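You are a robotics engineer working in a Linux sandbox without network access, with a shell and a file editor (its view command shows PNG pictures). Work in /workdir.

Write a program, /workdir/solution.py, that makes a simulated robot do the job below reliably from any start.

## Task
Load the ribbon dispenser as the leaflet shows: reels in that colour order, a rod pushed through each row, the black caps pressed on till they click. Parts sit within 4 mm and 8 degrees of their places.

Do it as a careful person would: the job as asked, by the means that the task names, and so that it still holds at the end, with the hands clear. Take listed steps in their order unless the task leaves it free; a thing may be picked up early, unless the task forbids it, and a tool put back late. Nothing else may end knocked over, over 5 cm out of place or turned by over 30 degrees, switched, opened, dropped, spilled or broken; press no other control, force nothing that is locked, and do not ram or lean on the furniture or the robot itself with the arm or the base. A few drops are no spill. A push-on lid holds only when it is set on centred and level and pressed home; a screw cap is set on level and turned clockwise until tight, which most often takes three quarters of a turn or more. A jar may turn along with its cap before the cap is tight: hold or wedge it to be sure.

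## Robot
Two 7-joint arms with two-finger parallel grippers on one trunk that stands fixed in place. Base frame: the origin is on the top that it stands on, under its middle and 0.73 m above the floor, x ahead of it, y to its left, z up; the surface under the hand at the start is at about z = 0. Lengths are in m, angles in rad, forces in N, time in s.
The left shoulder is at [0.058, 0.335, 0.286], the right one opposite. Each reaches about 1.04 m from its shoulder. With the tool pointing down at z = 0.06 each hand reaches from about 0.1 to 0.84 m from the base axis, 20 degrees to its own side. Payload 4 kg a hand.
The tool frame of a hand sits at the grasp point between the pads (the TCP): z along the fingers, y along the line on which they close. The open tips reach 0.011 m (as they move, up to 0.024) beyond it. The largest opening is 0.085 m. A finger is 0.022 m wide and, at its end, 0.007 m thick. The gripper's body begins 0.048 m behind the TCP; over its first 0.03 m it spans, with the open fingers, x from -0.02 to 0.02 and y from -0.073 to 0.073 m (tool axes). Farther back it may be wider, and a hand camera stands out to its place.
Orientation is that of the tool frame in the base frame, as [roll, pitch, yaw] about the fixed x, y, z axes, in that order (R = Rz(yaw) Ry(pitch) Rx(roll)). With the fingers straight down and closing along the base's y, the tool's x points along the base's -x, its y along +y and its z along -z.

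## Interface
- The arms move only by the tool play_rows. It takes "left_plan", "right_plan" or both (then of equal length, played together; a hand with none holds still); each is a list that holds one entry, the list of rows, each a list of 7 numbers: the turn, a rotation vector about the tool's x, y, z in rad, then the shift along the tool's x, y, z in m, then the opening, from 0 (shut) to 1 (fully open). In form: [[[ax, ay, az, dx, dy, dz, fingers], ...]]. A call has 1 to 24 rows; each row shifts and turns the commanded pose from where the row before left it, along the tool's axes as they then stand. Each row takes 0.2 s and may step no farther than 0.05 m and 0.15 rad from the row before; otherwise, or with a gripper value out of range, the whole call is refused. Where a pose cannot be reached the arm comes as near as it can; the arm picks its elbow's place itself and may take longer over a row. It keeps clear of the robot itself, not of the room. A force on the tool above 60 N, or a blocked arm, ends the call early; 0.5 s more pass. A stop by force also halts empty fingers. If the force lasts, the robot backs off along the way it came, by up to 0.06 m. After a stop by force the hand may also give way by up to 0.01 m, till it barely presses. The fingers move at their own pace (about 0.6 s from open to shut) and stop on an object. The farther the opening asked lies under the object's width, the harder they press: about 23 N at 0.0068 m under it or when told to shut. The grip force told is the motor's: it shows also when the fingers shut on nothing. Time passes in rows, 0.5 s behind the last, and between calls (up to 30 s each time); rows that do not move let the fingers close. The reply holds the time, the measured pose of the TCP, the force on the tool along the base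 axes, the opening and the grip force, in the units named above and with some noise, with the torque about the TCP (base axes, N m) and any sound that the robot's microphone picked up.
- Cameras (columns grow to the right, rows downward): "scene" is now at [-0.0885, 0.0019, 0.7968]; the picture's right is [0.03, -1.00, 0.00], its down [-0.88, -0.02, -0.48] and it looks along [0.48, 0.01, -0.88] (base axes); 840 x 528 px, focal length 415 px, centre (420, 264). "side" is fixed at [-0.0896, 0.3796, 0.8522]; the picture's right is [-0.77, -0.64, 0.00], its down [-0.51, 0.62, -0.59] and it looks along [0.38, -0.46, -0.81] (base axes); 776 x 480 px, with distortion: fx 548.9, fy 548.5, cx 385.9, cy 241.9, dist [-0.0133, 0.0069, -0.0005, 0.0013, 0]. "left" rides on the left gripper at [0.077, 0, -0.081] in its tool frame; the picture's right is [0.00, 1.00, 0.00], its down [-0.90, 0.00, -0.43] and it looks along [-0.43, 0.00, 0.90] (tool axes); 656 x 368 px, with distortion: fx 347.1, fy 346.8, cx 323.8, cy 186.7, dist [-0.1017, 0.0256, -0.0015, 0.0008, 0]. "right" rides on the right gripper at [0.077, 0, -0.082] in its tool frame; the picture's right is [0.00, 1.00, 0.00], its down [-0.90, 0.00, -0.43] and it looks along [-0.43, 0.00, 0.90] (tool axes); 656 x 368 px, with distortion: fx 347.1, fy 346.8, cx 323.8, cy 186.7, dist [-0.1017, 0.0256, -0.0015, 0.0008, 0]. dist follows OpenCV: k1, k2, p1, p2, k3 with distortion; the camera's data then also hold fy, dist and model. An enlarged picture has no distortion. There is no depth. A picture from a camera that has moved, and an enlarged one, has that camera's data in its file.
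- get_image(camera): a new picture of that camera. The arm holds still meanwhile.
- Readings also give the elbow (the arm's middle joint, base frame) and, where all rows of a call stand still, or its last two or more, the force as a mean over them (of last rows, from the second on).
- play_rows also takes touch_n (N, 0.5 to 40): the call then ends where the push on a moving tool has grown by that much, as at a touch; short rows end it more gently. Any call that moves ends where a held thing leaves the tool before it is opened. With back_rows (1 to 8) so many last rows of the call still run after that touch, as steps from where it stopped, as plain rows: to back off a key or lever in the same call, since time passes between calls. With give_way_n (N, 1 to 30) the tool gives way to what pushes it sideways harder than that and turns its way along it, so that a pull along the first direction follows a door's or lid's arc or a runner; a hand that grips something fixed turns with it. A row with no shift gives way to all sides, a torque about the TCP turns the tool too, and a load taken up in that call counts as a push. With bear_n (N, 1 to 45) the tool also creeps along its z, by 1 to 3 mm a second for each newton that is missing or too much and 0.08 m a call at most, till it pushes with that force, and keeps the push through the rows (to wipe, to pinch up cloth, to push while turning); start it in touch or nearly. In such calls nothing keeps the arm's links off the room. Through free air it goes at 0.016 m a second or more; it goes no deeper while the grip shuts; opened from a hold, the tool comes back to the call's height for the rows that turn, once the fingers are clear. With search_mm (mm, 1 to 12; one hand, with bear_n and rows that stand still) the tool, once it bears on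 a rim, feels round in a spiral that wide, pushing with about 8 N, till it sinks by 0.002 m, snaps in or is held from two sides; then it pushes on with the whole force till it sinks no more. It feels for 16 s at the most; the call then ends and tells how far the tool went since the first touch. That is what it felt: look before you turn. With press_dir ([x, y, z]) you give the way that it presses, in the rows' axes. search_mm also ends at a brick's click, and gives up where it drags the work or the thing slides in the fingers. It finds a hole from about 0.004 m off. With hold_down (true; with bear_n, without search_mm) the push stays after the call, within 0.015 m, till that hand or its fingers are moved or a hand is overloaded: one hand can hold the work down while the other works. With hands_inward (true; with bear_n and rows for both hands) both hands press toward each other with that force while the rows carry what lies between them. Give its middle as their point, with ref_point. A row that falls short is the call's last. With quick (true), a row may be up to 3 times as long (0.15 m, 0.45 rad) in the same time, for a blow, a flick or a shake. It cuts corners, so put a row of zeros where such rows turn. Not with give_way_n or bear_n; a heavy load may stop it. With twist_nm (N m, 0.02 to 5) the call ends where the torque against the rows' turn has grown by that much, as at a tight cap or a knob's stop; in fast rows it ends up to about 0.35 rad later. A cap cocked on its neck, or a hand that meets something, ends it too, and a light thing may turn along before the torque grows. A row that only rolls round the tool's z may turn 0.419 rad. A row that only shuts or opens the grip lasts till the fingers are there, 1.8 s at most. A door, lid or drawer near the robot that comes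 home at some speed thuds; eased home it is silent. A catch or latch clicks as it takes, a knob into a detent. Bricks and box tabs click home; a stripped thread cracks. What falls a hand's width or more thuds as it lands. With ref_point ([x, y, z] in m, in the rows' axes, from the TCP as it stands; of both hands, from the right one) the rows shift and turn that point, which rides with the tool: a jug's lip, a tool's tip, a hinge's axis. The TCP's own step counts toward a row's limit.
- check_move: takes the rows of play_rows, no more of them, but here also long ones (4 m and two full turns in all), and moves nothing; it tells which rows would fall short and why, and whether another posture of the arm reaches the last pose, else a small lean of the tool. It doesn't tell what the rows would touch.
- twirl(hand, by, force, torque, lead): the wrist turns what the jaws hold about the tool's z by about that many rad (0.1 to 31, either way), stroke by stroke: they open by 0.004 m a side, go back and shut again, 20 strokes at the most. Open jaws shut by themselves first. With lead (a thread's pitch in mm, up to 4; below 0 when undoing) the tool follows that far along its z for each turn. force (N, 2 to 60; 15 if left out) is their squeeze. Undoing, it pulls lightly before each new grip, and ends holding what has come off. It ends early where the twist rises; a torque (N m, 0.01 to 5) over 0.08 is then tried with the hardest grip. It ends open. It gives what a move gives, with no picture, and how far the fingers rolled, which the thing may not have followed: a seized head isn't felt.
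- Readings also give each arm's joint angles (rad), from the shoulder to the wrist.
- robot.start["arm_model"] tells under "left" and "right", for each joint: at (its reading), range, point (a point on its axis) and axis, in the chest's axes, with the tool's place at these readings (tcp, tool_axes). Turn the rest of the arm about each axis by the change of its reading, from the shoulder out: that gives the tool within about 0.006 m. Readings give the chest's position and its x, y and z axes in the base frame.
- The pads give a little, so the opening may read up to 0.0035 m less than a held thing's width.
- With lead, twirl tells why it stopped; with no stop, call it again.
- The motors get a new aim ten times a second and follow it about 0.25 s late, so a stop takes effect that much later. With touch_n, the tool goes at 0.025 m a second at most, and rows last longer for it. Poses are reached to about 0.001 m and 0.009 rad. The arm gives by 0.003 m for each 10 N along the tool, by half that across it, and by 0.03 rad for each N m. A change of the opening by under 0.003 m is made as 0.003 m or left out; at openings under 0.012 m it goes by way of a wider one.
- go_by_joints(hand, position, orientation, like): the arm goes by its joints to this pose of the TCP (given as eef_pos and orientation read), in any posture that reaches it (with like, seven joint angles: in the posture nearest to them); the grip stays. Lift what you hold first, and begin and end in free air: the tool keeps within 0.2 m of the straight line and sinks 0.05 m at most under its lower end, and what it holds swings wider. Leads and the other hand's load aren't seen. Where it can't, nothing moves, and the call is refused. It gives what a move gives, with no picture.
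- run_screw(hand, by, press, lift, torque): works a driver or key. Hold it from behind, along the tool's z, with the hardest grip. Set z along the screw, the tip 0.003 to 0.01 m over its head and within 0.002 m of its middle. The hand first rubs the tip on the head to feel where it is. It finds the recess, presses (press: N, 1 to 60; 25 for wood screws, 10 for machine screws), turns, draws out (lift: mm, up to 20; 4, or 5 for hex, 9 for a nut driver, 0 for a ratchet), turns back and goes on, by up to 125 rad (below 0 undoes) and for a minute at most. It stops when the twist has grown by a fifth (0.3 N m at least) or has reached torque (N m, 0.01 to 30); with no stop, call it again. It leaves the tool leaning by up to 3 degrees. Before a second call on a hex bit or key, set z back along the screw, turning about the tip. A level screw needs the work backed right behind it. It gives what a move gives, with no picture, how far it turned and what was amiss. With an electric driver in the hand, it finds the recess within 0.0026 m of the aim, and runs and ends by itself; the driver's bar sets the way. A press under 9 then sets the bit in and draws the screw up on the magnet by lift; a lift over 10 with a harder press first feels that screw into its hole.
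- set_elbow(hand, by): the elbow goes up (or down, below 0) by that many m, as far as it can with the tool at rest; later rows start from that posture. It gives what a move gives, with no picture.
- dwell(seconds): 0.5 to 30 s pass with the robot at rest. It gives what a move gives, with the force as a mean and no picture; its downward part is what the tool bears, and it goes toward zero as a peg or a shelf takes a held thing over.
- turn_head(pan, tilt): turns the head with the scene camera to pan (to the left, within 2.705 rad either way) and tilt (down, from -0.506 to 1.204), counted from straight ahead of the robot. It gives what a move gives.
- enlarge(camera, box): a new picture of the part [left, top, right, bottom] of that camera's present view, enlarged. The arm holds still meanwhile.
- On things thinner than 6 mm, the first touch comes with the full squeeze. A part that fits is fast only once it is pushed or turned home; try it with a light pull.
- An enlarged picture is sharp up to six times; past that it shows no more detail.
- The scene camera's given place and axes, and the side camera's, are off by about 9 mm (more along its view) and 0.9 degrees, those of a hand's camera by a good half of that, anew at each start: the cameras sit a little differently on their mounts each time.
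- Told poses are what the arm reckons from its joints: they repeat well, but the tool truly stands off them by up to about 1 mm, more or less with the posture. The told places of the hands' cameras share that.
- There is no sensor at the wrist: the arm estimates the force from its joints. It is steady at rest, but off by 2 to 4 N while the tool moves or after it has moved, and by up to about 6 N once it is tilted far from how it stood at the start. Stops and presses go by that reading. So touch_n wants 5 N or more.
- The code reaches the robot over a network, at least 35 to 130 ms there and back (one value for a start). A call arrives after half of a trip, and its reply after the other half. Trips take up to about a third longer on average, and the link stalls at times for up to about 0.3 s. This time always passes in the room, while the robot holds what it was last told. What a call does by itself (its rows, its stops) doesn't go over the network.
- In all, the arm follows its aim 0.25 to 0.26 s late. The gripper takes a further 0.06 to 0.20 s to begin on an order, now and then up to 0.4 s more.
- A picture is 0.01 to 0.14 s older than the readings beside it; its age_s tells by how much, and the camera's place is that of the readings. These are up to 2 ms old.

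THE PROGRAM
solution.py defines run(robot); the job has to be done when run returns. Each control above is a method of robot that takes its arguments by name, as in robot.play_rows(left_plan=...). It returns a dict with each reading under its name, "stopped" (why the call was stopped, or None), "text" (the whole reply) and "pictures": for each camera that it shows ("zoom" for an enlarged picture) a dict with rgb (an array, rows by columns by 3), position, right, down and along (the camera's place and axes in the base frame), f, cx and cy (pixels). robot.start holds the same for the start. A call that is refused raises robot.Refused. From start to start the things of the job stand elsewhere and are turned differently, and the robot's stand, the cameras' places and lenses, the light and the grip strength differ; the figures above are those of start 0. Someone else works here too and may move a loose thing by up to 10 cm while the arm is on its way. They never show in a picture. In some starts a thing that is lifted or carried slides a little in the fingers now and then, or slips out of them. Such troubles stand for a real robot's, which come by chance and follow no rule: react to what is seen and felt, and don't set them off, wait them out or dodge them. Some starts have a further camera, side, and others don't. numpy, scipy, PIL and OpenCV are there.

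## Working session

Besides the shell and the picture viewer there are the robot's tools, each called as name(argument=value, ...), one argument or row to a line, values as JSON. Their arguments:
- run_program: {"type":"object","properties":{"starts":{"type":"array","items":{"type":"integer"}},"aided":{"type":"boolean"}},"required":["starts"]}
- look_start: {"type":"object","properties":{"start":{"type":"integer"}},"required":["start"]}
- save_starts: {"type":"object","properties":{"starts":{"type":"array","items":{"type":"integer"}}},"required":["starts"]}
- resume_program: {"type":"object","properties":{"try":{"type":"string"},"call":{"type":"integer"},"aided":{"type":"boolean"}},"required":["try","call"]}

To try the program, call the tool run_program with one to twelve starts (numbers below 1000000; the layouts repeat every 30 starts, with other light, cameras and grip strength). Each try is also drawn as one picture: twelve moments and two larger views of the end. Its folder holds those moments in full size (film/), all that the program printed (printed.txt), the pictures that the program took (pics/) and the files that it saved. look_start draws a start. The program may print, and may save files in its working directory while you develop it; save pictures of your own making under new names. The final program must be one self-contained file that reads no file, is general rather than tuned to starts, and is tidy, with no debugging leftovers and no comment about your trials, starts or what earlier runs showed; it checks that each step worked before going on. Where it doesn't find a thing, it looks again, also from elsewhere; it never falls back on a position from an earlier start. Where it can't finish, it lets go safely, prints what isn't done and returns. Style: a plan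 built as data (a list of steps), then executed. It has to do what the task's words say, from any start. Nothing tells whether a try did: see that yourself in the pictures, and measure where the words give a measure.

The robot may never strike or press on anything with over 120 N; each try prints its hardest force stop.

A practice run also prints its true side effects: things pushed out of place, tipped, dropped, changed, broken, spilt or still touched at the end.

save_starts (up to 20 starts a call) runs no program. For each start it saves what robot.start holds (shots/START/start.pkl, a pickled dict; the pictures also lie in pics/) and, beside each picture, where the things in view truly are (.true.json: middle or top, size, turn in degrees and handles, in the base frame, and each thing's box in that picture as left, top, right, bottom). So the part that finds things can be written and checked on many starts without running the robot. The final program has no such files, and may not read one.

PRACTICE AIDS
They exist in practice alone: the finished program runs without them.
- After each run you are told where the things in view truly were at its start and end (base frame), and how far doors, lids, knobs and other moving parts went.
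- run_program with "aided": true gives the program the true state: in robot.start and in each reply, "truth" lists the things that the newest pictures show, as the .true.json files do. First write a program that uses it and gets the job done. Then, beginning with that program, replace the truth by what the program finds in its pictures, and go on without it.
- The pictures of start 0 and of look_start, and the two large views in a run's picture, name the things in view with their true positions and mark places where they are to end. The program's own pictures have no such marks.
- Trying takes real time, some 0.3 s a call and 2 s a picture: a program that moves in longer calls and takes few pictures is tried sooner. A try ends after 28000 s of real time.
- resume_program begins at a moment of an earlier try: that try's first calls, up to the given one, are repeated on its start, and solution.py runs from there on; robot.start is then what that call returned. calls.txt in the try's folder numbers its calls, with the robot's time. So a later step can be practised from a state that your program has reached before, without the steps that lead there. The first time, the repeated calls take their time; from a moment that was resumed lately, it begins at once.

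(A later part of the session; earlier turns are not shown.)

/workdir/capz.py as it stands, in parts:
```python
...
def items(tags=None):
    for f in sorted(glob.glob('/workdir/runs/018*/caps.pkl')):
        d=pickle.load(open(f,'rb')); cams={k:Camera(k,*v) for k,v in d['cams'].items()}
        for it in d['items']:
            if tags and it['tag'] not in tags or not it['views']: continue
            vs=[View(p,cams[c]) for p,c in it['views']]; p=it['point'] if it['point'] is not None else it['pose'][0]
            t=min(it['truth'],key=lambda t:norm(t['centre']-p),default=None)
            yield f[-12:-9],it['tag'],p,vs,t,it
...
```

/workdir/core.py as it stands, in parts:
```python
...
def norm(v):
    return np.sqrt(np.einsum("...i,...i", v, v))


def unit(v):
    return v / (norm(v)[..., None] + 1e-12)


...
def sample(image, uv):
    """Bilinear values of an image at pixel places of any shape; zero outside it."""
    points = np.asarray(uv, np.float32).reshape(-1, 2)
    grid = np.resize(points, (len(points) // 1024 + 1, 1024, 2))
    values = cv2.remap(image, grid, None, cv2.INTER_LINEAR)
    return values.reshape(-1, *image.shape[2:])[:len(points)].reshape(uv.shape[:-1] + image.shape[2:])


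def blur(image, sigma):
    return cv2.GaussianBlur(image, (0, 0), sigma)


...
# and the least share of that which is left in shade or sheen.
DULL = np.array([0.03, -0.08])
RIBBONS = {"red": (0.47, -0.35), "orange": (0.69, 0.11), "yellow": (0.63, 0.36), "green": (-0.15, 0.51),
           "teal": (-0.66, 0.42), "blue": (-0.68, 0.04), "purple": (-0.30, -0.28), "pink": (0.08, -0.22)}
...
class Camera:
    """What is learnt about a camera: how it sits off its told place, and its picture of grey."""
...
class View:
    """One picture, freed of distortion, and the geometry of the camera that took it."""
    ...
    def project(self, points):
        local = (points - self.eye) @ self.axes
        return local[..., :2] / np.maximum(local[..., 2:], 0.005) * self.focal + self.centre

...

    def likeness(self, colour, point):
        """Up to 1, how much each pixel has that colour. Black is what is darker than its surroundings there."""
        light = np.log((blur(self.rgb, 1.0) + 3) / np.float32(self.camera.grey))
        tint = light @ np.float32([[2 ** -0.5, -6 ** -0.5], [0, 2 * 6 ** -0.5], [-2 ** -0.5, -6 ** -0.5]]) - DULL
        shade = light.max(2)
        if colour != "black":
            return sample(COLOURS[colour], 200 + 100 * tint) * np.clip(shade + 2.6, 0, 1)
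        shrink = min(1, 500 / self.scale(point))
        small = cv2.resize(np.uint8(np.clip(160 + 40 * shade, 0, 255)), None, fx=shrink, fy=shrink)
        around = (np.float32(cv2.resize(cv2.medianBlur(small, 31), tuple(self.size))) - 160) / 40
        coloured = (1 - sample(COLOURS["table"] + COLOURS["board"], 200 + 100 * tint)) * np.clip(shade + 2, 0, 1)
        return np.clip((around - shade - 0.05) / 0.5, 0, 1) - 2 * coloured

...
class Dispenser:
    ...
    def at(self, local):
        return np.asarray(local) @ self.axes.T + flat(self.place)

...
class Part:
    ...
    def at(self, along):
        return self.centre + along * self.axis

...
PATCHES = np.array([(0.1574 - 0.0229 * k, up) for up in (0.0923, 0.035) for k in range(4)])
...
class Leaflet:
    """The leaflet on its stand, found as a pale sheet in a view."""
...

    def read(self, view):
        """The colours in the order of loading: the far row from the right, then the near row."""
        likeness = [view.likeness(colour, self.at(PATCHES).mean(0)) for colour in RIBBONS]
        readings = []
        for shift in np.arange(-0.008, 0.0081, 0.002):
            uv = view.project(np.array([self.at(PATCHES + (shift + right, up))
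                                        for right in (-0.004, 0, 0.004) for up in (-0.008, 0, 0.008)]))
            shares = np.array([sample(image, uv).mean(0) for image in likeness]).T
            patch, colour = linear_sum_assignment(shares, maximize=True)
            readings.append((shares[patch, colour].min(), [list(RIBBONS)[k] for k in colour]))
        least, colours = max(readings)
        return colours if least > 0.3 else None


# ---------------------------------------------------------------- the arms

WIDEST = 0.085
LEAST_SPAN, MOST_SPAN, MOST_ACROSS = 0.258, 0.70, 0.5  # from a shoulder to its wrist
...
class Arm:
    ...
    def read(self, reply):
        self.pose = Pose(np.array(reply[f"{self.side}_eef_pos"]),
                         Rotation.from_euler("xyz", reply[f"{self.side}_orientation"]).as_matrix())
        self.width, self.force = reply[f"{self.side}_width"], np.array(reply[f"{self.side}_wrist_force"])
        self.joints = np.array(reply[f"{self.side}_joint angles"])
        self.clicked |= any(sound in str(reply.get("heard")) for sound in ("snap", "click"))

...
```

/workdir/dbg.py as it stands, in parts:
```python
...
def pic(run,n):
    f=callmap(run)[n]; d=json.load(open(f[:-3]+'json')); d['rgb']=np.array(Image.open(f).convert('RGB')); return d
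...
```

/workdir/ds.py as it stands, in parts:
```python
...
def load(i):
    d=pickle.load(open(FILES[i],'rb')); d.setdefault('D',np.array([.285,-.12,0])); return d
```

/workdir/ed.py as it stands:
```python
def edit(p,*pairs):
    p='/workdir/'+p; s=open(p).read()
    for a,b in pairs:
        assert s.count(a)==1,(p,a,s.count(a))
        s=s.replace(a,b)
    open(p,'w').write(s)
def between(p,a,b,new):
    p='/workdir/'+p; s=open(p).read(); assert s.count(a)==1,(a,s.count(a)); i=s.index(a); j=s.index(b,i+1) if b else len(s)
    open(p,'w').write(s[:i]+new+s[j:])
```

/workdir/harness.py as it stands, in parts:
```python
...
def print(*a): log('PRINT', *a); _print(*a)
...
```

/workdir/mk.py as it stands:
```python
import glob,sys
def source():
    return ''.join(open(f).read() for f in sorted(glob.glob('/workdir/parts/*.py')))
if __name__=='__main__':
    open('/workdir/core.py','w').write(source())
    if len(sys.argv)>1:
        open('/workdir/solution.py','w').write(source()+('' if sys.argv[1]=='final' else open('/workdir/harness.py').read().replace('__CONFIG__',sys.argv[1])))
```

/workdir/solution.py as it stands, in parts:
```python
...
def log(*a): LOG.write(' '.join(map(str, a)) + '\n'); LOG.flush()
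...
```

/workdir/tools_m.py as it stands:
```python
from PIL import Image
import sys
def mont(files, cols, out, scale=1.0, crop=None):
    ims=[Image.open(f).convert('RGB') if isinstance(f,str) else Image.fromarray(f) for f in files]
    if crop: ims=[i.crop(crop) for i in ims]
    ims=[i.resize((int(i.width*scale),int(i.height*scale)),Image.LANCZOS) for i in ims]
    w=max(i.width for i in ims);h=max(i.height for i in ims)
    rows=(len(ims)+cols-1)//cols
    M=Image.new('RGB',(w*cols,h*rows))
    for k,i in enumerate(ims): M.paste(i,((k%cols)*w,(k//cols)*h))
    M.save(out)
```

View /workdir/v/a.png

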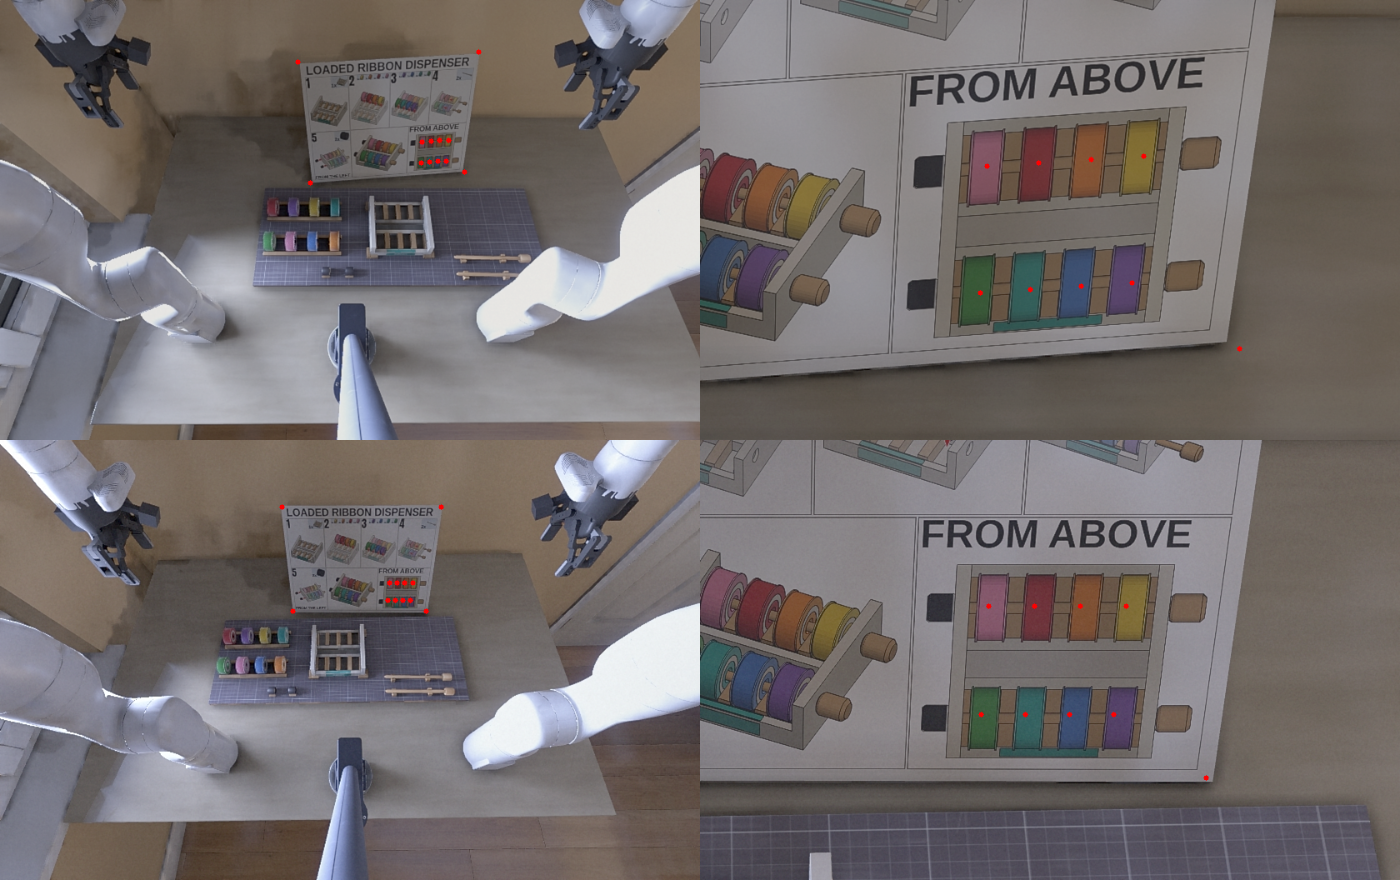

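```bash
cd /workdir && cat > t22.py <<'E'
from dbg import *
import os
np.set_printoptions(precision=2)
M=np.float32([[2 ** -0.5, -6 ** -0.5], [0, 2 * 6 ** -0.5], [-2 ** -0.5, -6 ** -0.5]])
seen=set()
for f in sorted(glob.glob('runs/0[12]*/log.txt'),reverse=True):
    run=f.split('/')[1]
    if int(run[:3])<16 or run[4:] in seen: continue
    try:
        L=[l.split() for l in open(f'runs/{run}/calls.txt') if l.strip()[:1].isdigit()]
        N=[(int(l[0]),l[3]) for l in L if l[3] in('get_image','enlarge')]
        ov=[n for n,k in N if k=='get_image'][0]; z=[n for n,k in N if k=='enlarge'][2]
        o=View(pic(run,ov),Camera('scene')); v=View(pic(run,z),Camera('scene'))
    except Exception as e: continue
    seen.add(run[4:]); lf=Leaflet(o)
    c=np.array([sample(v.rgb,v.project(lf.at(PATCHES+(r,u)))) for r in (-.002,0,.002) for u in(-.008,0,.008)]).mean(0)
    pts=lf.at(np.array([(r,u) for r in np.linspace(.05,.2,30) for u in np.linspace(.01,.12,20)])); s=sample(v.rgb,v.project(pts)); 
    paper=np.median(s[s.min(1)>np.percentile(s.min(1),70)],0)
    t=np.log((c+3)/(paper+1))@M
    print(run,paper.round(),*['%5.2f,%5.2f'%tuple(x) for x in t])
print({k:np.add(v,DULL).round(2).tolist() for k,v in RIBBONS.items()})
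E
python3 t22.py
```

```text
029_start6 [113. 108. 108.]  0.81, 0.32  0.83, 0.01  0.63,-0.43  0.24,-0.30 -0.21,-0.34 -0.61,-0.04 -0.54, 0.37 -0.01, 0.50
029_start3 [171. 175. 207.]  0.73, 0.29  0.76,-0.01  0.56,-0.41  0.21,-0.30 -0.19,-0.34 -0.58,-0.04 -0.51, 0.35 -0.03, 0.46
029_start21 [114. 111. 118.]  0.83, 0.32  0.86, 0.02  0.60,-0.44  0.23,-0.29 -0.16,-0.34 -0.58,-0.03 -0.52, 0.36 -0.01, 0.48
029_start2 [126. 124. 143.]  0.75, 0.28  0.77,-0.01  0.58,-0.43  0.23,-0.30 -0.20,-0.35 -0.61,-0.04 -0.54, 0.37 -0.01, 0.46
020_start17 [162. 174. 205.]  0.70, 0.26  0.77,-0.02  0.49,-0.33  0.23,-0.21 -0.19,-0.33 -0.48,-0.04 -0.41, 0.28  0.09, 0.26
020_start11 [179. 187. 224.]  0.73, 0.28  0.75,-0.01  0.56,-0.42  0.20,-0.29 -0.21,-0.35 -0.58,-0.04 -0.52, 0.34 -0.05, 0.44
019_start1 [144. 148. 171.]  0.75, 0.29  0.79,-0.01  0.57,-0.42  0.22,-0.30 -0.21,-0.35 -0.61,-0.03 -0.53, 0.36 -0.05, 0.46
018_start20 [164. 173. 197.]  0.75, 0.28  0.77,-0.01  0.57,-0.41  0.22,-0.29 -0.20,-0.34 -0.59,-0.04 -0.52, 0.34 -0.05, 0.46
018_start18 [129. 132. 155.]  0.75, 0.28  0.78,-0.00  0.58,-0.41  0.23,-0.29 -0.19,-0.34 -0.59,-0.03 -0.52, 0.35 -0.04, 0.47
018_start16 [176. 185. 218.]  0.72, 0.29  0.76,-0.02  0.57,-0.42  0.20,-0.29 -0.21,-0.33 -0.60,-0.03 -0.54, 0.35 -0.06, 0.45
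018_start15 [147. 148. 173.]  0.74, 0.28  0.77,-0.01  0.58,-0.42  0.22,-0.30 -0.19,-0.35 -0.59,-0.04 -0.53, 0.35 -0.05, 0.46
{'red': [0.5, -0.43], 'orange': [0.72, 0.03], 'yellow': [0.66, 0.28], 'green': [-0.12, 0.43], 'teal': [-0.63, 0.34], 'blue': [-0.65, -0.04], 'purple': [-0.27, -0.36], 'pink': [0.11, -0.3]}
```

```bash
cd /workdir && python3 - <<'E'
from ed import *
edit('parts/b_view.py',
('''    def likeness(self, colour, point):
        """Up to 1, how much each pixel has that colour. Black is what is darker than its surroundings there."""
        light = np.log((blur(self.rgb, 1.0) + 3) / np.float32(self.camera.grey))
        tint = light @ np.float32([[2 ** -0.5, -6 ** -0.5], [0, 2 * 6 ** -0.5], [-2 ** -0.5, -6 ** -0.5]]) - DULL
        shade = light.max(2)
''','''    def tint_and_shade(self):
        light = np.log((blur(self.rgb, 1.0) + 3) / np.float32(self.camera.grey))
        return light @ TINT_AXES - DULL, light.max(2)

    def likeness(self, colour, point):
        """Up to 1, how much each pixel has that colour. Black is what is darker than its surroundings there."""
        tint, shade = self.tint_and_shade()
'''),
('DULL = np.array([0.03, -0.08])\n','TINT_AXES, DULL = np.float32(unit(np.array([[1, 0, -1], [-1, 2, -1]])).T), np.float32([0.03, -0.08])\n'))
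between('parts/e_leaflet.py','    def read(self, view):',None,'''    def read(self, view):
        """The colours in the order of loading: the far row from the right, then the near row.

        Each is told by how it differs from the mean of them all, which the light on the sheet leaves as it is.
        """
        tint, known, readings = view.tint_and_shade()[0], np.array(list(RIBBONS.values())), []
        for shift in product(np.arange(-0.008, 0.0081, 0.002), (-0.006, 0, 0.006)):
            marks = [PATCHES + shift + offset for offset in product((-0.003, 0, 0.003), (-0.008, 0, 0.008))]
            seen = sample(tint, view.project(np.array([self.at(mark) for mark in marks]))).mean(0)
            misses = norm((seen - seen.mean(0))[:, None] - (known - known.mean(0)))
            patch, colour = linear_sum_assignment(misses)
            readings.append((misses[patch, colour].max(), [list(RIBBONS)[k] for k in colour]))
        worst, colours = min(readings)
        return colours if worst < 0.16 else None


''')
E
python3 mk.py; cat > t22.py <<'E'
from dbg import *
import core
W=[]; _min=min
def mn(*a,**k):
    r=_min(*a,**k)
    if isinstance(r,tuple) and isinstance(r[1],list): W.append(round(float(r[0]),3))
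    return r
core.min=mn
T='yellow orange red pink purple blue teal green'.split(); seen=set()
for f in sorted(glob.glob('runs/0[12]*/log.txt'),reverse=True):
    run=f.split('/')[1]
    if int(run[:3])<16 or run[4:] in seen: continue
    try:
        L=[l.split() for l in open(f'runs/{run}/calls.txt') if l.strip()[:1].isdigit()]
        N=[(int(l[0]),l[3]) for l in L if l[3] in('get_image','enlarge')]
        ov=[n for n,k in N if k=='get_image'][0]; z=[n for n,k in N if k=='enlarge'][2]
        o=View(pic(run,ov),Camera('scene')); v=View(pic(run,z),Camera('scene'))
    except Exception as e: continue
    seen.add(run[4:]); lf=Leaflet(o); print(run,lf.read(v)==T,W[-1],end='; ')
print()
for s in range(30):
    o=View(pickle.load(open(f'shots/{s}/start.pkl','rb'))['pictures']['scene'],Camera('scene')); lf=Leaflet(o); r=lf.read(o); print(s,r==T if r else None,W[-1],end='; ')
E
python3 t22.py; echo; awk '/STEP black cap of the near/{p=1} p' runs/029_start2/log.txt | grep -v 'shows_done.*True\|  fit ' | cut -c1-150 | head -48
```

```text
029_start6 True 0.049; 029_start3 True 0.06; 029_start21 True 0.031; 029_start2 True 0.045; 020_start17 True 0.053; 020_start11 True 0.054; 019_start1 True 0.048; 018_start20 True 0.049; 018_start18 True 0.046; 018_start16 True 0.055; 018_start15 True 0.045; 
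0 None 0.178; 1 None 0.17; 2 True 0.13; 3 True 0.142; 4 None 0.183; 5 None 0.322; 6 True 0.127; 7 None 0.181; 8 True 0.134; 9 None 0.195; 10 None 0.212; 11 None 0.2; 12 None 0.171; 13 None 0.225; 14 None 0.225; 15 None 0.171; 16 None 0.194; 17 True 0.157; 18 True 0.12; 19 True 0.145; 20 None 0.212; 21 True 0.138; 22 None 0.22; 23 True 0.139; 24 None 0.242; 25 None 0.181; 26 None 0.203; 27 None 0.161; 28 None 0.218; 29 None 0.226; 
STEP black cap of the near row try 1 call 389 t 651.8 real 382 cpu 93
   sightings [390, 391] black cap 0.54[198 171  28] 0.43[143 -59  28] 0.41[234   9  28] 0.40[234 -23  28]
   sightings [390, 391] black cap 0.53[198 171  28] 0.43[234 -23  28] 0.40[ 155 -276   28] 0.40[234  16  28]
   inspect [394, 397] black cap score 0.60 at [198.1 170.7  19.8] axis [0.01, -0.0, 1.0] err [ 0.1  0.7 -1.2] true yaw 47.0 tilt 180
   feel left 400 calls 3 False [-0.5 -4.4  4.3] F [1.3 1.1 2.4] w 34.0
PRINT black cap of the near row: something is in the way to the black cap
STEP black cap of the near row try 2 call 407 t 683.0 real 411 cpu 109
   inspect [410, 413] black cap score 0.61 at [198.3 170.8  19.6] axis [0.01, -0.01, 1.0] err [ 0.3  0.8 -1.4] true yaw 47.0 tilt 180
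   feel left 416 calls 3 False [-0.9 -5.   4.3] F [0.9 1.9 1.7] w 33.6
PRINT black cap of the near row: something is in the way to the black cap
STEP black cap of the near row try 3 call 423 t 713.0 real 431 cpu 118
   inspect [426, 429] black cap score 0.60 at [198.  170.8  19.6] axis [0.01, -0.02, 1.0] err [ 0.   0.8 -1.4] true yaw 47.0 tilt 180
   feel left 432 calls 3 False [-1.2 -4.4  4.3] F [1.  3.1 2. ] w 34.5
PRINT black cap of the near row: something is in the way to the black cap
   STRAIGHTEN call 438 left [0.99, -0.09, 1.15, 1.72, 0.08, 1.46, 1.72]
STEP black cap of the near row try 4 call 440 t 745.9 real 452 cpu 126
   inspect [443, 446] black cap score 0.60 at [198.2 170.1  20.8] axis [0.02, 0.01, 1.0] err [ 0.2  0.1 -0.2] true yaw 47.0 tilt 180
   sightings [447] black cap 0.42[203 150  28] 0.40[323 157  28] 0.36[231 186  28] 0.36[260 114  28]
   inspect [450, 453] black cap score 0.55 at [198.2 170.4  19.9] axis [0.01, 0.03, 1.0] err [ 0.2  0.4 -1.1] true yaw 47.0 tilt 180
   sightings [456, 457] black cap 0.44[234 -23  28] 0.43[234   9  28] 0.43[ 211 -110   28] 0.43[ 155 -276   28]
   sightings [456, 457] black cap 0.47[215 -64  28] 0.45[234 -23  28] 0.43[234   9  28] 0.42[ 211 -110   28]
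   inspect [460, 463] black cap score 0.34 at [227.5 -80.9   7.6] axis [0.02, -0.95, -0.31] err [ -97.5 -144.9  -33.4] true yaw 180.0 tilt 90
   inspect [466, 469] black cap score 0.42 at [247.  -41.3  26.9] axis [-0.08, 0.99, 0.12] err [ -78.  -105.3  -14.1] true yaw 180.0 tilt 90
   inspect [472, 475] black cap score 0.43 at [246.1  -8.8  22.6] axis [-0.1, 0.99, 0.1] err [-78.9 -72.8 -18.4] true yaw 180.0 tilt 90
   sightings [476, 477, 478, 479, 480, 481] black cap 0.60[ 690 -718   28] 0.48[ 713 -790   28] 0.47[ 382 -649   28] 0.46[ 155 -276   28]
   call 484 heard None stopped stopped in row 20 (right hand): the force on the tool passed its limit at 60 N (the readings are from after the stop); 
   call 485 heard None stopped stopped in row 12 (right hand): the force on the tool passed its limit at 60 N (the readings are from after the stop); 
   call 486 heard None stopped stopped in row 6 (right hand): the force on the tool passed its limit at 60 N (the readings are from after the stop); t
   call 487 heard None stopped stopped in row 6 (right hand): the force on the tool passed its limit at 60 N (the readings are from after the stop); t
   inspect [490, 493] black cap score 0.31 at [ 391.3 -654.6   37. ] axis [0.99, -0.03, -0.1] err [  66.3 -718.6   -4. ] true yaw 180.0 tilt 90
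   sightings [497] black cap 0.48[200 152  28] 0.39[233  16  28] 0.37[233 -59  28] 0.37[234 -17  28]
   inspect [500, 503] black cap score 0.55 at [198.1 170.8  19.5] axis [0.01, -0.0, 1.0] err [ 0.1  0.8 -1.5] true yaw 47.0 tilt 180
   inspect [506, 509] black cap score 0.36 at [233.4 -11.4  32.3] axis [-0.04, 0.99, 0.16] err [-91.6 -75.4  -8.7] true yaw 180.0 tilt 90
   inspect [512, 515] black cap score 0.33 at [246.5 -72.2  20.4] axis [-0.02, 0.96, 0.29] err [ -78.5 -136.2  -20.6] true yaw 180.0 tilt 90
   sightings [517] black cap 0.42[384  45  28] 0.40[314  68  28] 0.39[250 -58  28] 0.36[264  38  28]
   inspect [520, 523] black cap score 0.26 at [359.5  25.8  17. ] axis [0.92, -0.02, -0.4] err [ 34.5 -38.2 -24. ] true yaw 180.0 tilt 90
   inspect [526, 530] black cap score 0.52 at [324.6  65.   40.5] axis [0.01, 1.0, 0.09] err [-0.4  1.  -0.5] true yaw 180.0 tilt 90
   inspect [533, 536] black cap score 0.34 at [242.9 -72.8  19.3] axis [0.0, 0.97, 0.22] err [ -82.1 -136.8  -21.7] true yaw 180.0 tilt 90
   sightings [538] black cap 0.51[ 159 -185   28] 0.46[ 157 -279   28] 0.45[ 200 -184   28] 0.39[ 198 -279   28]
   inspect [541, 545] black cap score 0.35 at [ 159.3 -183.9    8.5] axis [0.04, -0.94, -0.33] err [-165.7 -247.9  -32.5] true yaw 180.0 tilt 90
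   inspect [550, 553] black cap score 0.31 at [ 160.4 -280.    17.5] axis [-0.99, -0.02, 0.11] err [-164.6 -344.   -23.5] true yaw 180.0 tilt 90
   STRAIGHTEN call 556 right [-1.54, 0.21, -1.53, 1.66, 0.2, 1.48, 1.56]
   inspect [559, 562] black cap score 0.38 at [ 202.6 -182.3    7.1] axis [-0.01, -0.91, -0.41] err [-122.4 -246.3  -33.9] true yaw 180.0 tilt 90
   sightings [564] black cap 0.35[346 -81  28] 0.34[ 303 -107   28] 0.31[372 125  28] 0.30[325  80  28]
   inspect [567, 571] black cap score 0.43 at [319.3 -88.7  30.8] axis [-0.05, -1.0, 0.09] err [  -5.7 -152.7  -10.2] true yaw 180.0 tilt 90
   inspect [574, 577] black cap score 0.36 at [ 303.8 -113.8   37.6] axis [0.01, -0.9, -0.44] err [ -21.2 -177.8   -3.4] true yaw 180.0 tilt 90
   inspect [580, 583] black cap score 0.25 at [372.3 143.2  11.7] axis [-0.98, -0.01, -0.18] err [ 47.3  79.2 -29.3] true yaw 180.0 tilt 90
   sightings [585] black cap 0.40[280 298  28] 0.39[236 249  28] 0.36[237 297  28]
```

```bash
cd /workdir && wc -l parts/*.py && cat parts/a_base.py parts/b_view.py
```

```text
   90 parts/a_base.py
  167 parts/b_view.py
  137 parts/c_dispenser.py
  201 parts/d_parts.py
   61 parts/e_leaflet.py
  250 parts/f_arm.py
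  265 parts/g_bench.py
  406 parts/h_job.py
 1577 total
"""Load the ribbon dispenser: reels in the leaflet's order, two rods, two caps.

Lengths are in metres and angles in radians. The dispenser's frame has its origin on the
table under its middle, x away from the robot and y along the rods, from head to cap.
"""
from contextlib import suppress
from dataclasses import dataclass, field, replace
from functools import cache, partial
from itertools import product, zip_longest
from typing import Callable, NamedTuple

import cv2
import numpy as np
from scipy.optimize import linear_sum_assignment
from scipy.spatial.transform import Rotation

X, Y, Z = np.eye(3)
RANDOM = np.random.default_rng(0)


class Trouble(Exception):
    """An action did not come out as meant; the step may be tried again."""


# ---------------------------------------------------------------- geometry

def turn(vector):
    return Rotation.from_rotvec(vector).as_matrix()


def rotvec(matrix):
    return Rotation.from_matrix(matrix).as_rotvec()


def norm(v):
    return np.sqrt(np.einsum("...i,...i", v, v))


def unit(v):
    return v / (norm(v)[..., None] + 1e-12)


def flat(v):
    return v * [1, 1, 0]


def heading(angle):
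    return np.array([np.cos(angle), np.sin(angle), 0.0])


def angle_between(a, b):
    return np.arccos(np.clip(unit(a) @ unit(b), -1, 1))


def angle_about(axis, a, b):
    return np.arctan2(np.cross(a, b) @ axis, a @ b)


def frame(x, z=-Z):
    """Axes with this x, and z as near to the given one as it can be."""
    x = unit(x)
    z = unit(z - (z @ x) * x)
    return np.column_stack([x, np.cross(z, x), z])


def swing(a, b):
    """The shortest rotation that takes direction a to direction b."""
    return turn(unit(np.cross(a, b)) * angle_between(a, b))


def box(x, y, z):
    return np.sort([x, y, z], axis=1).T


def box_distance(points, boxes):
    """Signed distance of each point from the nearest of the boxes."""
    out = np.maximum(boxes[:, 0] - points[:, None], points[:, None] - boxes[:, 1])
    return (norm(np.maximum(out, 0)) + np.minimum(out.max(2), 0)).min(1)


def hidden(points, eye, boxes):
    """Which of the points a box hides from the eye."""
    ray = eye - points + 1e-9
    start = points + 0.0008 * unit(ray)
    near = (boxes[:, 0] + 1e-4 - start[:, None]) / ray[:, None]
    far = (boxes[:, 1] - 1e-4 - start[:, None]) / ray[:, None]
    enter, leave = np.minimum(near, far).max(2), np.maximum(near, far).min(2)
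    return ((leave > np.maximum(enter, 0)) & (enter < 1)).any(1)


# ---------------------------------------------------------------- pictures

def sample(image, uv):
    """Bilinear values of an image at pixel places of any shape; zero outside it."""
    points = np.asarray(uv, np.float32).reshape(-1, 2)
    grid = np.resize(points, (len(points) // 1024 + 1, 1024, 2))
    values = cv2.remap(image, grid, None, cv2.INTER_LINEAR)
    return values.reshape(-1, *image.shape[2:])[:len(points)].reshape(uv.shape[:-1] + image.shape[2:])


def blur(image, sigma):
    return cv2.GaussianBlur(image, (0, 0), sigma)


def peaks(score, count, apart):
    """The highest places of a map as (value, row, column), at least so many cells apart."""
    score, found = score.copy(), []
    for _ in range(count):
        row, column = np.unravel_index(np.argmax(score), score.shape)
        found.append((score[row, column], row, column))
        cv2.circle(score, (int(column), int(row)), apart, float(score.min()), -1)
    return found


def climb(score, states, spread, levels, tidy=lambda states: states):
    """Improves the best of many states by random steps, ever smaller on ever sharper pictures."""
    for coarseness, keep in levels:
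        values = score(states, coarseness)
        best = np.argsort(-values)[:keep]
        states, values = states[best], values[best]
        shape = (len(states), max(6, 400 // len(states)))
        for _ in range(6):
            steps = RANDOM.normal(size=(*shape, len(spread))) * RANDOM.uniform(0.2, 1.3, (*shape, 1))
            tries = tidy((states[:, None] + coarseness * spread * steps).reshape(-1, len(spread)))
            scores = np.column_stack([values, score(tries, coarseness).reshape(shape)])
            tries = np.concatenate([states[:, None], tries.reshape(*shape, -1)], 1)
            states, values = tries[np.arange(len(states)), scores.argmax(1)], scores.max(1)
    return states[np.argmax(values)], values.max()


# Colours as (red against blue, green against both) in logarithms, counted from a dull grey,
# and the least share of that which is left in shade or sheen.
TINT_AXES, DULL = np.float32(unit(np.array([[1, 0, -1], [-1, 2, -1]])).T), np.float32([0.03, -0.08])
RIBBONS = {"red": (0.47, -0.35), "orange": (0.69, 0.11), "yellow": (0.63, 0.36), "green": (-0.15, 0.51),
           "teal": (-0.66, 0.42), "blue": (-0.68, 0.04), "purple": (-0.30, -0.28), "pink": (0.08, -0.22)}
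PALETTE = {**{name: (tint, 0.7) for name, tint in RIBBONS.items()},
           "wood": ((0.27, 0.09), 0.9), "table": ((0.08, 0.08), 0), "board": ((-0.12, 0), 0)}


def colour_tables():
    """For each colour, how likely it is at each place of the plane of tints."""
    tints = np.stack(np.meshgrid(*[np.linspace(-2, 2, 401)] * 2), -1)
    odds = {}
    for name, (tint, least) in PALETTE.items():
        share = np.clip(tints @ tint / np.dot(tint, tint), least, 1.8 if name in RIBBONS else 1.2)
        odds[name] = (1 + (norm(tints - share[..., None] * tint) / 0.08) ** 2) ** -4
    return {name: np.float32(value / sum(odds.values())) for name, value in odds.items()}


COLOURS = colour_tables()


@dataclass
class Camera:
    """What is learnt about a camera: how it sits off its told place, and its picture of grey."""
    name: str
    mount: np.ndarray = field(default_factory=lambda: np.zeros(6))
    grey: np.ndarray = field(default_factory=lambda: np.ones(3))


class View:
    """One picture, freed of distortion, and the geometry of the camera that took it."""

    def __init__(self, picture, camera):
        self.camera = camera
        self.told_eye = np.array(picture["position"], float)
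        u, _, vt = np.linalg.svd(np.array([picture[k] for k in ("right", "down", "along")], float).T)
        self.told_axes = u @ vt
        self.focal = float(picture["f"])
        self.centre = np.array([picture["cx"], picture["cy"]], float) - 0.5
        self.rgb = np.asarray(picture["rgb"], np.float32)
        if np.any(picture.get("dist", 0)):
            told, plain = (np.array([[self.focal, 0, self.centre[0]], [0, f, self.centre[1]], [0, 0, 1]])
                           for f in (picture["fy"], self.focal))
            self.rgb = cv2.undistort(self.rgb, told, np.array(picture["dist"], float), None, plain)
        self.tone = blur(np.sqrt(self.rgb + 4), 0.9)
        self.size = np.array(self.rgb.shape[1::-1])

    @property
    def eye(self):
        return self.told_eye + self.told_axes @ self.camera.mount[:3]

    @property
    def axes(self):
        return self.told_axes @ turn(self.camera.mount[3:])

    def project(self, points):
        local = (points - self.eye) @ self.axes
        return local[..., :2] / np.maximum(local[..., 2:], 0.005) * self.focal + self.centre

    def ray(self, uv):
        return unit(self.axes @ [*(uv - self.centre) / self.focal, 1])

    def on_level(self, uv, z):
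        ray = self.ray(uv)
        return self.eye + ray * (z - self.eye[2]) / min(ray[2], -0.01)

    def crisp_edges(self, point, spread):
        """Thin edges as vectors at twice their normal's angle, without soft shadows and the board's lines.

        Those lines are taken to spread by that many pixels in the picture.
        """
        size = 2 * int(0.00055 * self.scale(point) + spread / 2 + 0.5) + 1
        tone = cv2.morphologyEx(self.tone, cv2.MORPH_OPEN, np.ones((size, size), np.uint8))
        slopes = [cv2.Sobel(tone, -1, *order) / 8 for order in ((1, 0), (0, 1))]
        ridge = cv2.Canny(*(np.int16(100 * slope) for slope in slopes), 5, 10, L2gradient=True) > 0
        gx, gy = (slope - blur(slope, 3) for slope in slopes)
        doubled = np.dstack([(gx * gx - gy * gy).sum(2), 2 * (gx * gy).sum(2)])
        return doubled * (ridge / (norm(doubled) + 0.03))[..., None]

    def tint_and_shade(self):
        light = np.log((blur(self.rgb, 1.0) + 3) / np.float32(self.camera.grey))
        return light @ TINT_AXES - DULL, light.max(2)

    def likeness(self, colour, point):
        """Up to 1, how much each pixel has that colour. Black is what is darker than its surroundings there."""
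        tint, shade = self.tint_and_shade()
        if colour != "black":
            return sample(COLOURS[colour], 200 + 100 * tint) * np.clip(shade + 2.6, 0, 1)
        shrink = min(1, 500 / self.scale(point))
        small = cv2.resize(np.uint8(np.clip(160 + 40 * shade, 0, 255)), None, fx=shrink, fy=shrink)
        around = (np.float32(cv2.resize(cv2.medianBlur(small, 31), tuple(self.size))) - 160) / 40
        coloured = (1 - sample(COLOURS["table"] + COLOURS["board"], 200 + 100 * tint)) * np.clip(shade + 2, 0, 1)
        return np.clip((around - shade - 0.05) / 0.5, 0, 1) - 2 * coloured

    def inside(self, uv, margin=3):
        return ((uv >= margin) & (uv <= self.size - 1 - margin)).all(-1)

    def scale(self, point):
        """Pixels per metre at that point."""
        return self.focal / ((point - self.eye) @ self.axes[:, 2])

    def best_outline(self, outlines, normal, span):
        """Of many outlines of a bright thing, spread over that span, the one that fits best."""
        light, out = blur(self.tone.mean(2), max(1, span / 20)), max(1.5, span / 12) * normal
        drop = sample(light, outlines - out) - sample(light, outlines + out)
        return outlines[np.argmax((np.tanh(drop) * self.inside(outlines, 6)).sum(1))]

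    def nearest_edges(self, uv, normal, span):
        """For each place, the offset of the best edge along its normal, and whether there is one."""
        steps = np.arange(-span - 1, span + 1.01, 0.5)
        tangent = normal[:, ::-1] * [-1, 1]
        line = uv[:, None] + steps[:, None] * normal[:, None]
        profile = sum(sample(self.tone, line + k * tangent[:, None]) for k in range(-2, 3)) / 5
        slope, steps = norm(profile[:, 2:] - profile[:, :-2]), steps[1:-1]
        best = np.clip(np.argmax(slope * np.exp(-0.5 * (steps / span) ** 2), 1), 1, len(steps) - 2)
        a, b, c = (slope[np.arange(len(uv)), best + k] for k in (-1, 0, 1))
        offset = steps[best] + 0.25 * np.clip((a - c) / np.minimum(a - 2 * b + c, -1e-6), -2, 2)
        return offset, (b >= np.maximum(a, c)) & (b > 0.2)


def plane_grid(origin, u, v, half_u, half_v, cell):
    """Points of a plane, rows along u and columns along v."""
    a, b = np.arange(-half_u, half_u, cell), np.arange(-half_v, half_v, cell)
    return origin + a[:, None, None] * u + b[None, :, None] * v
```

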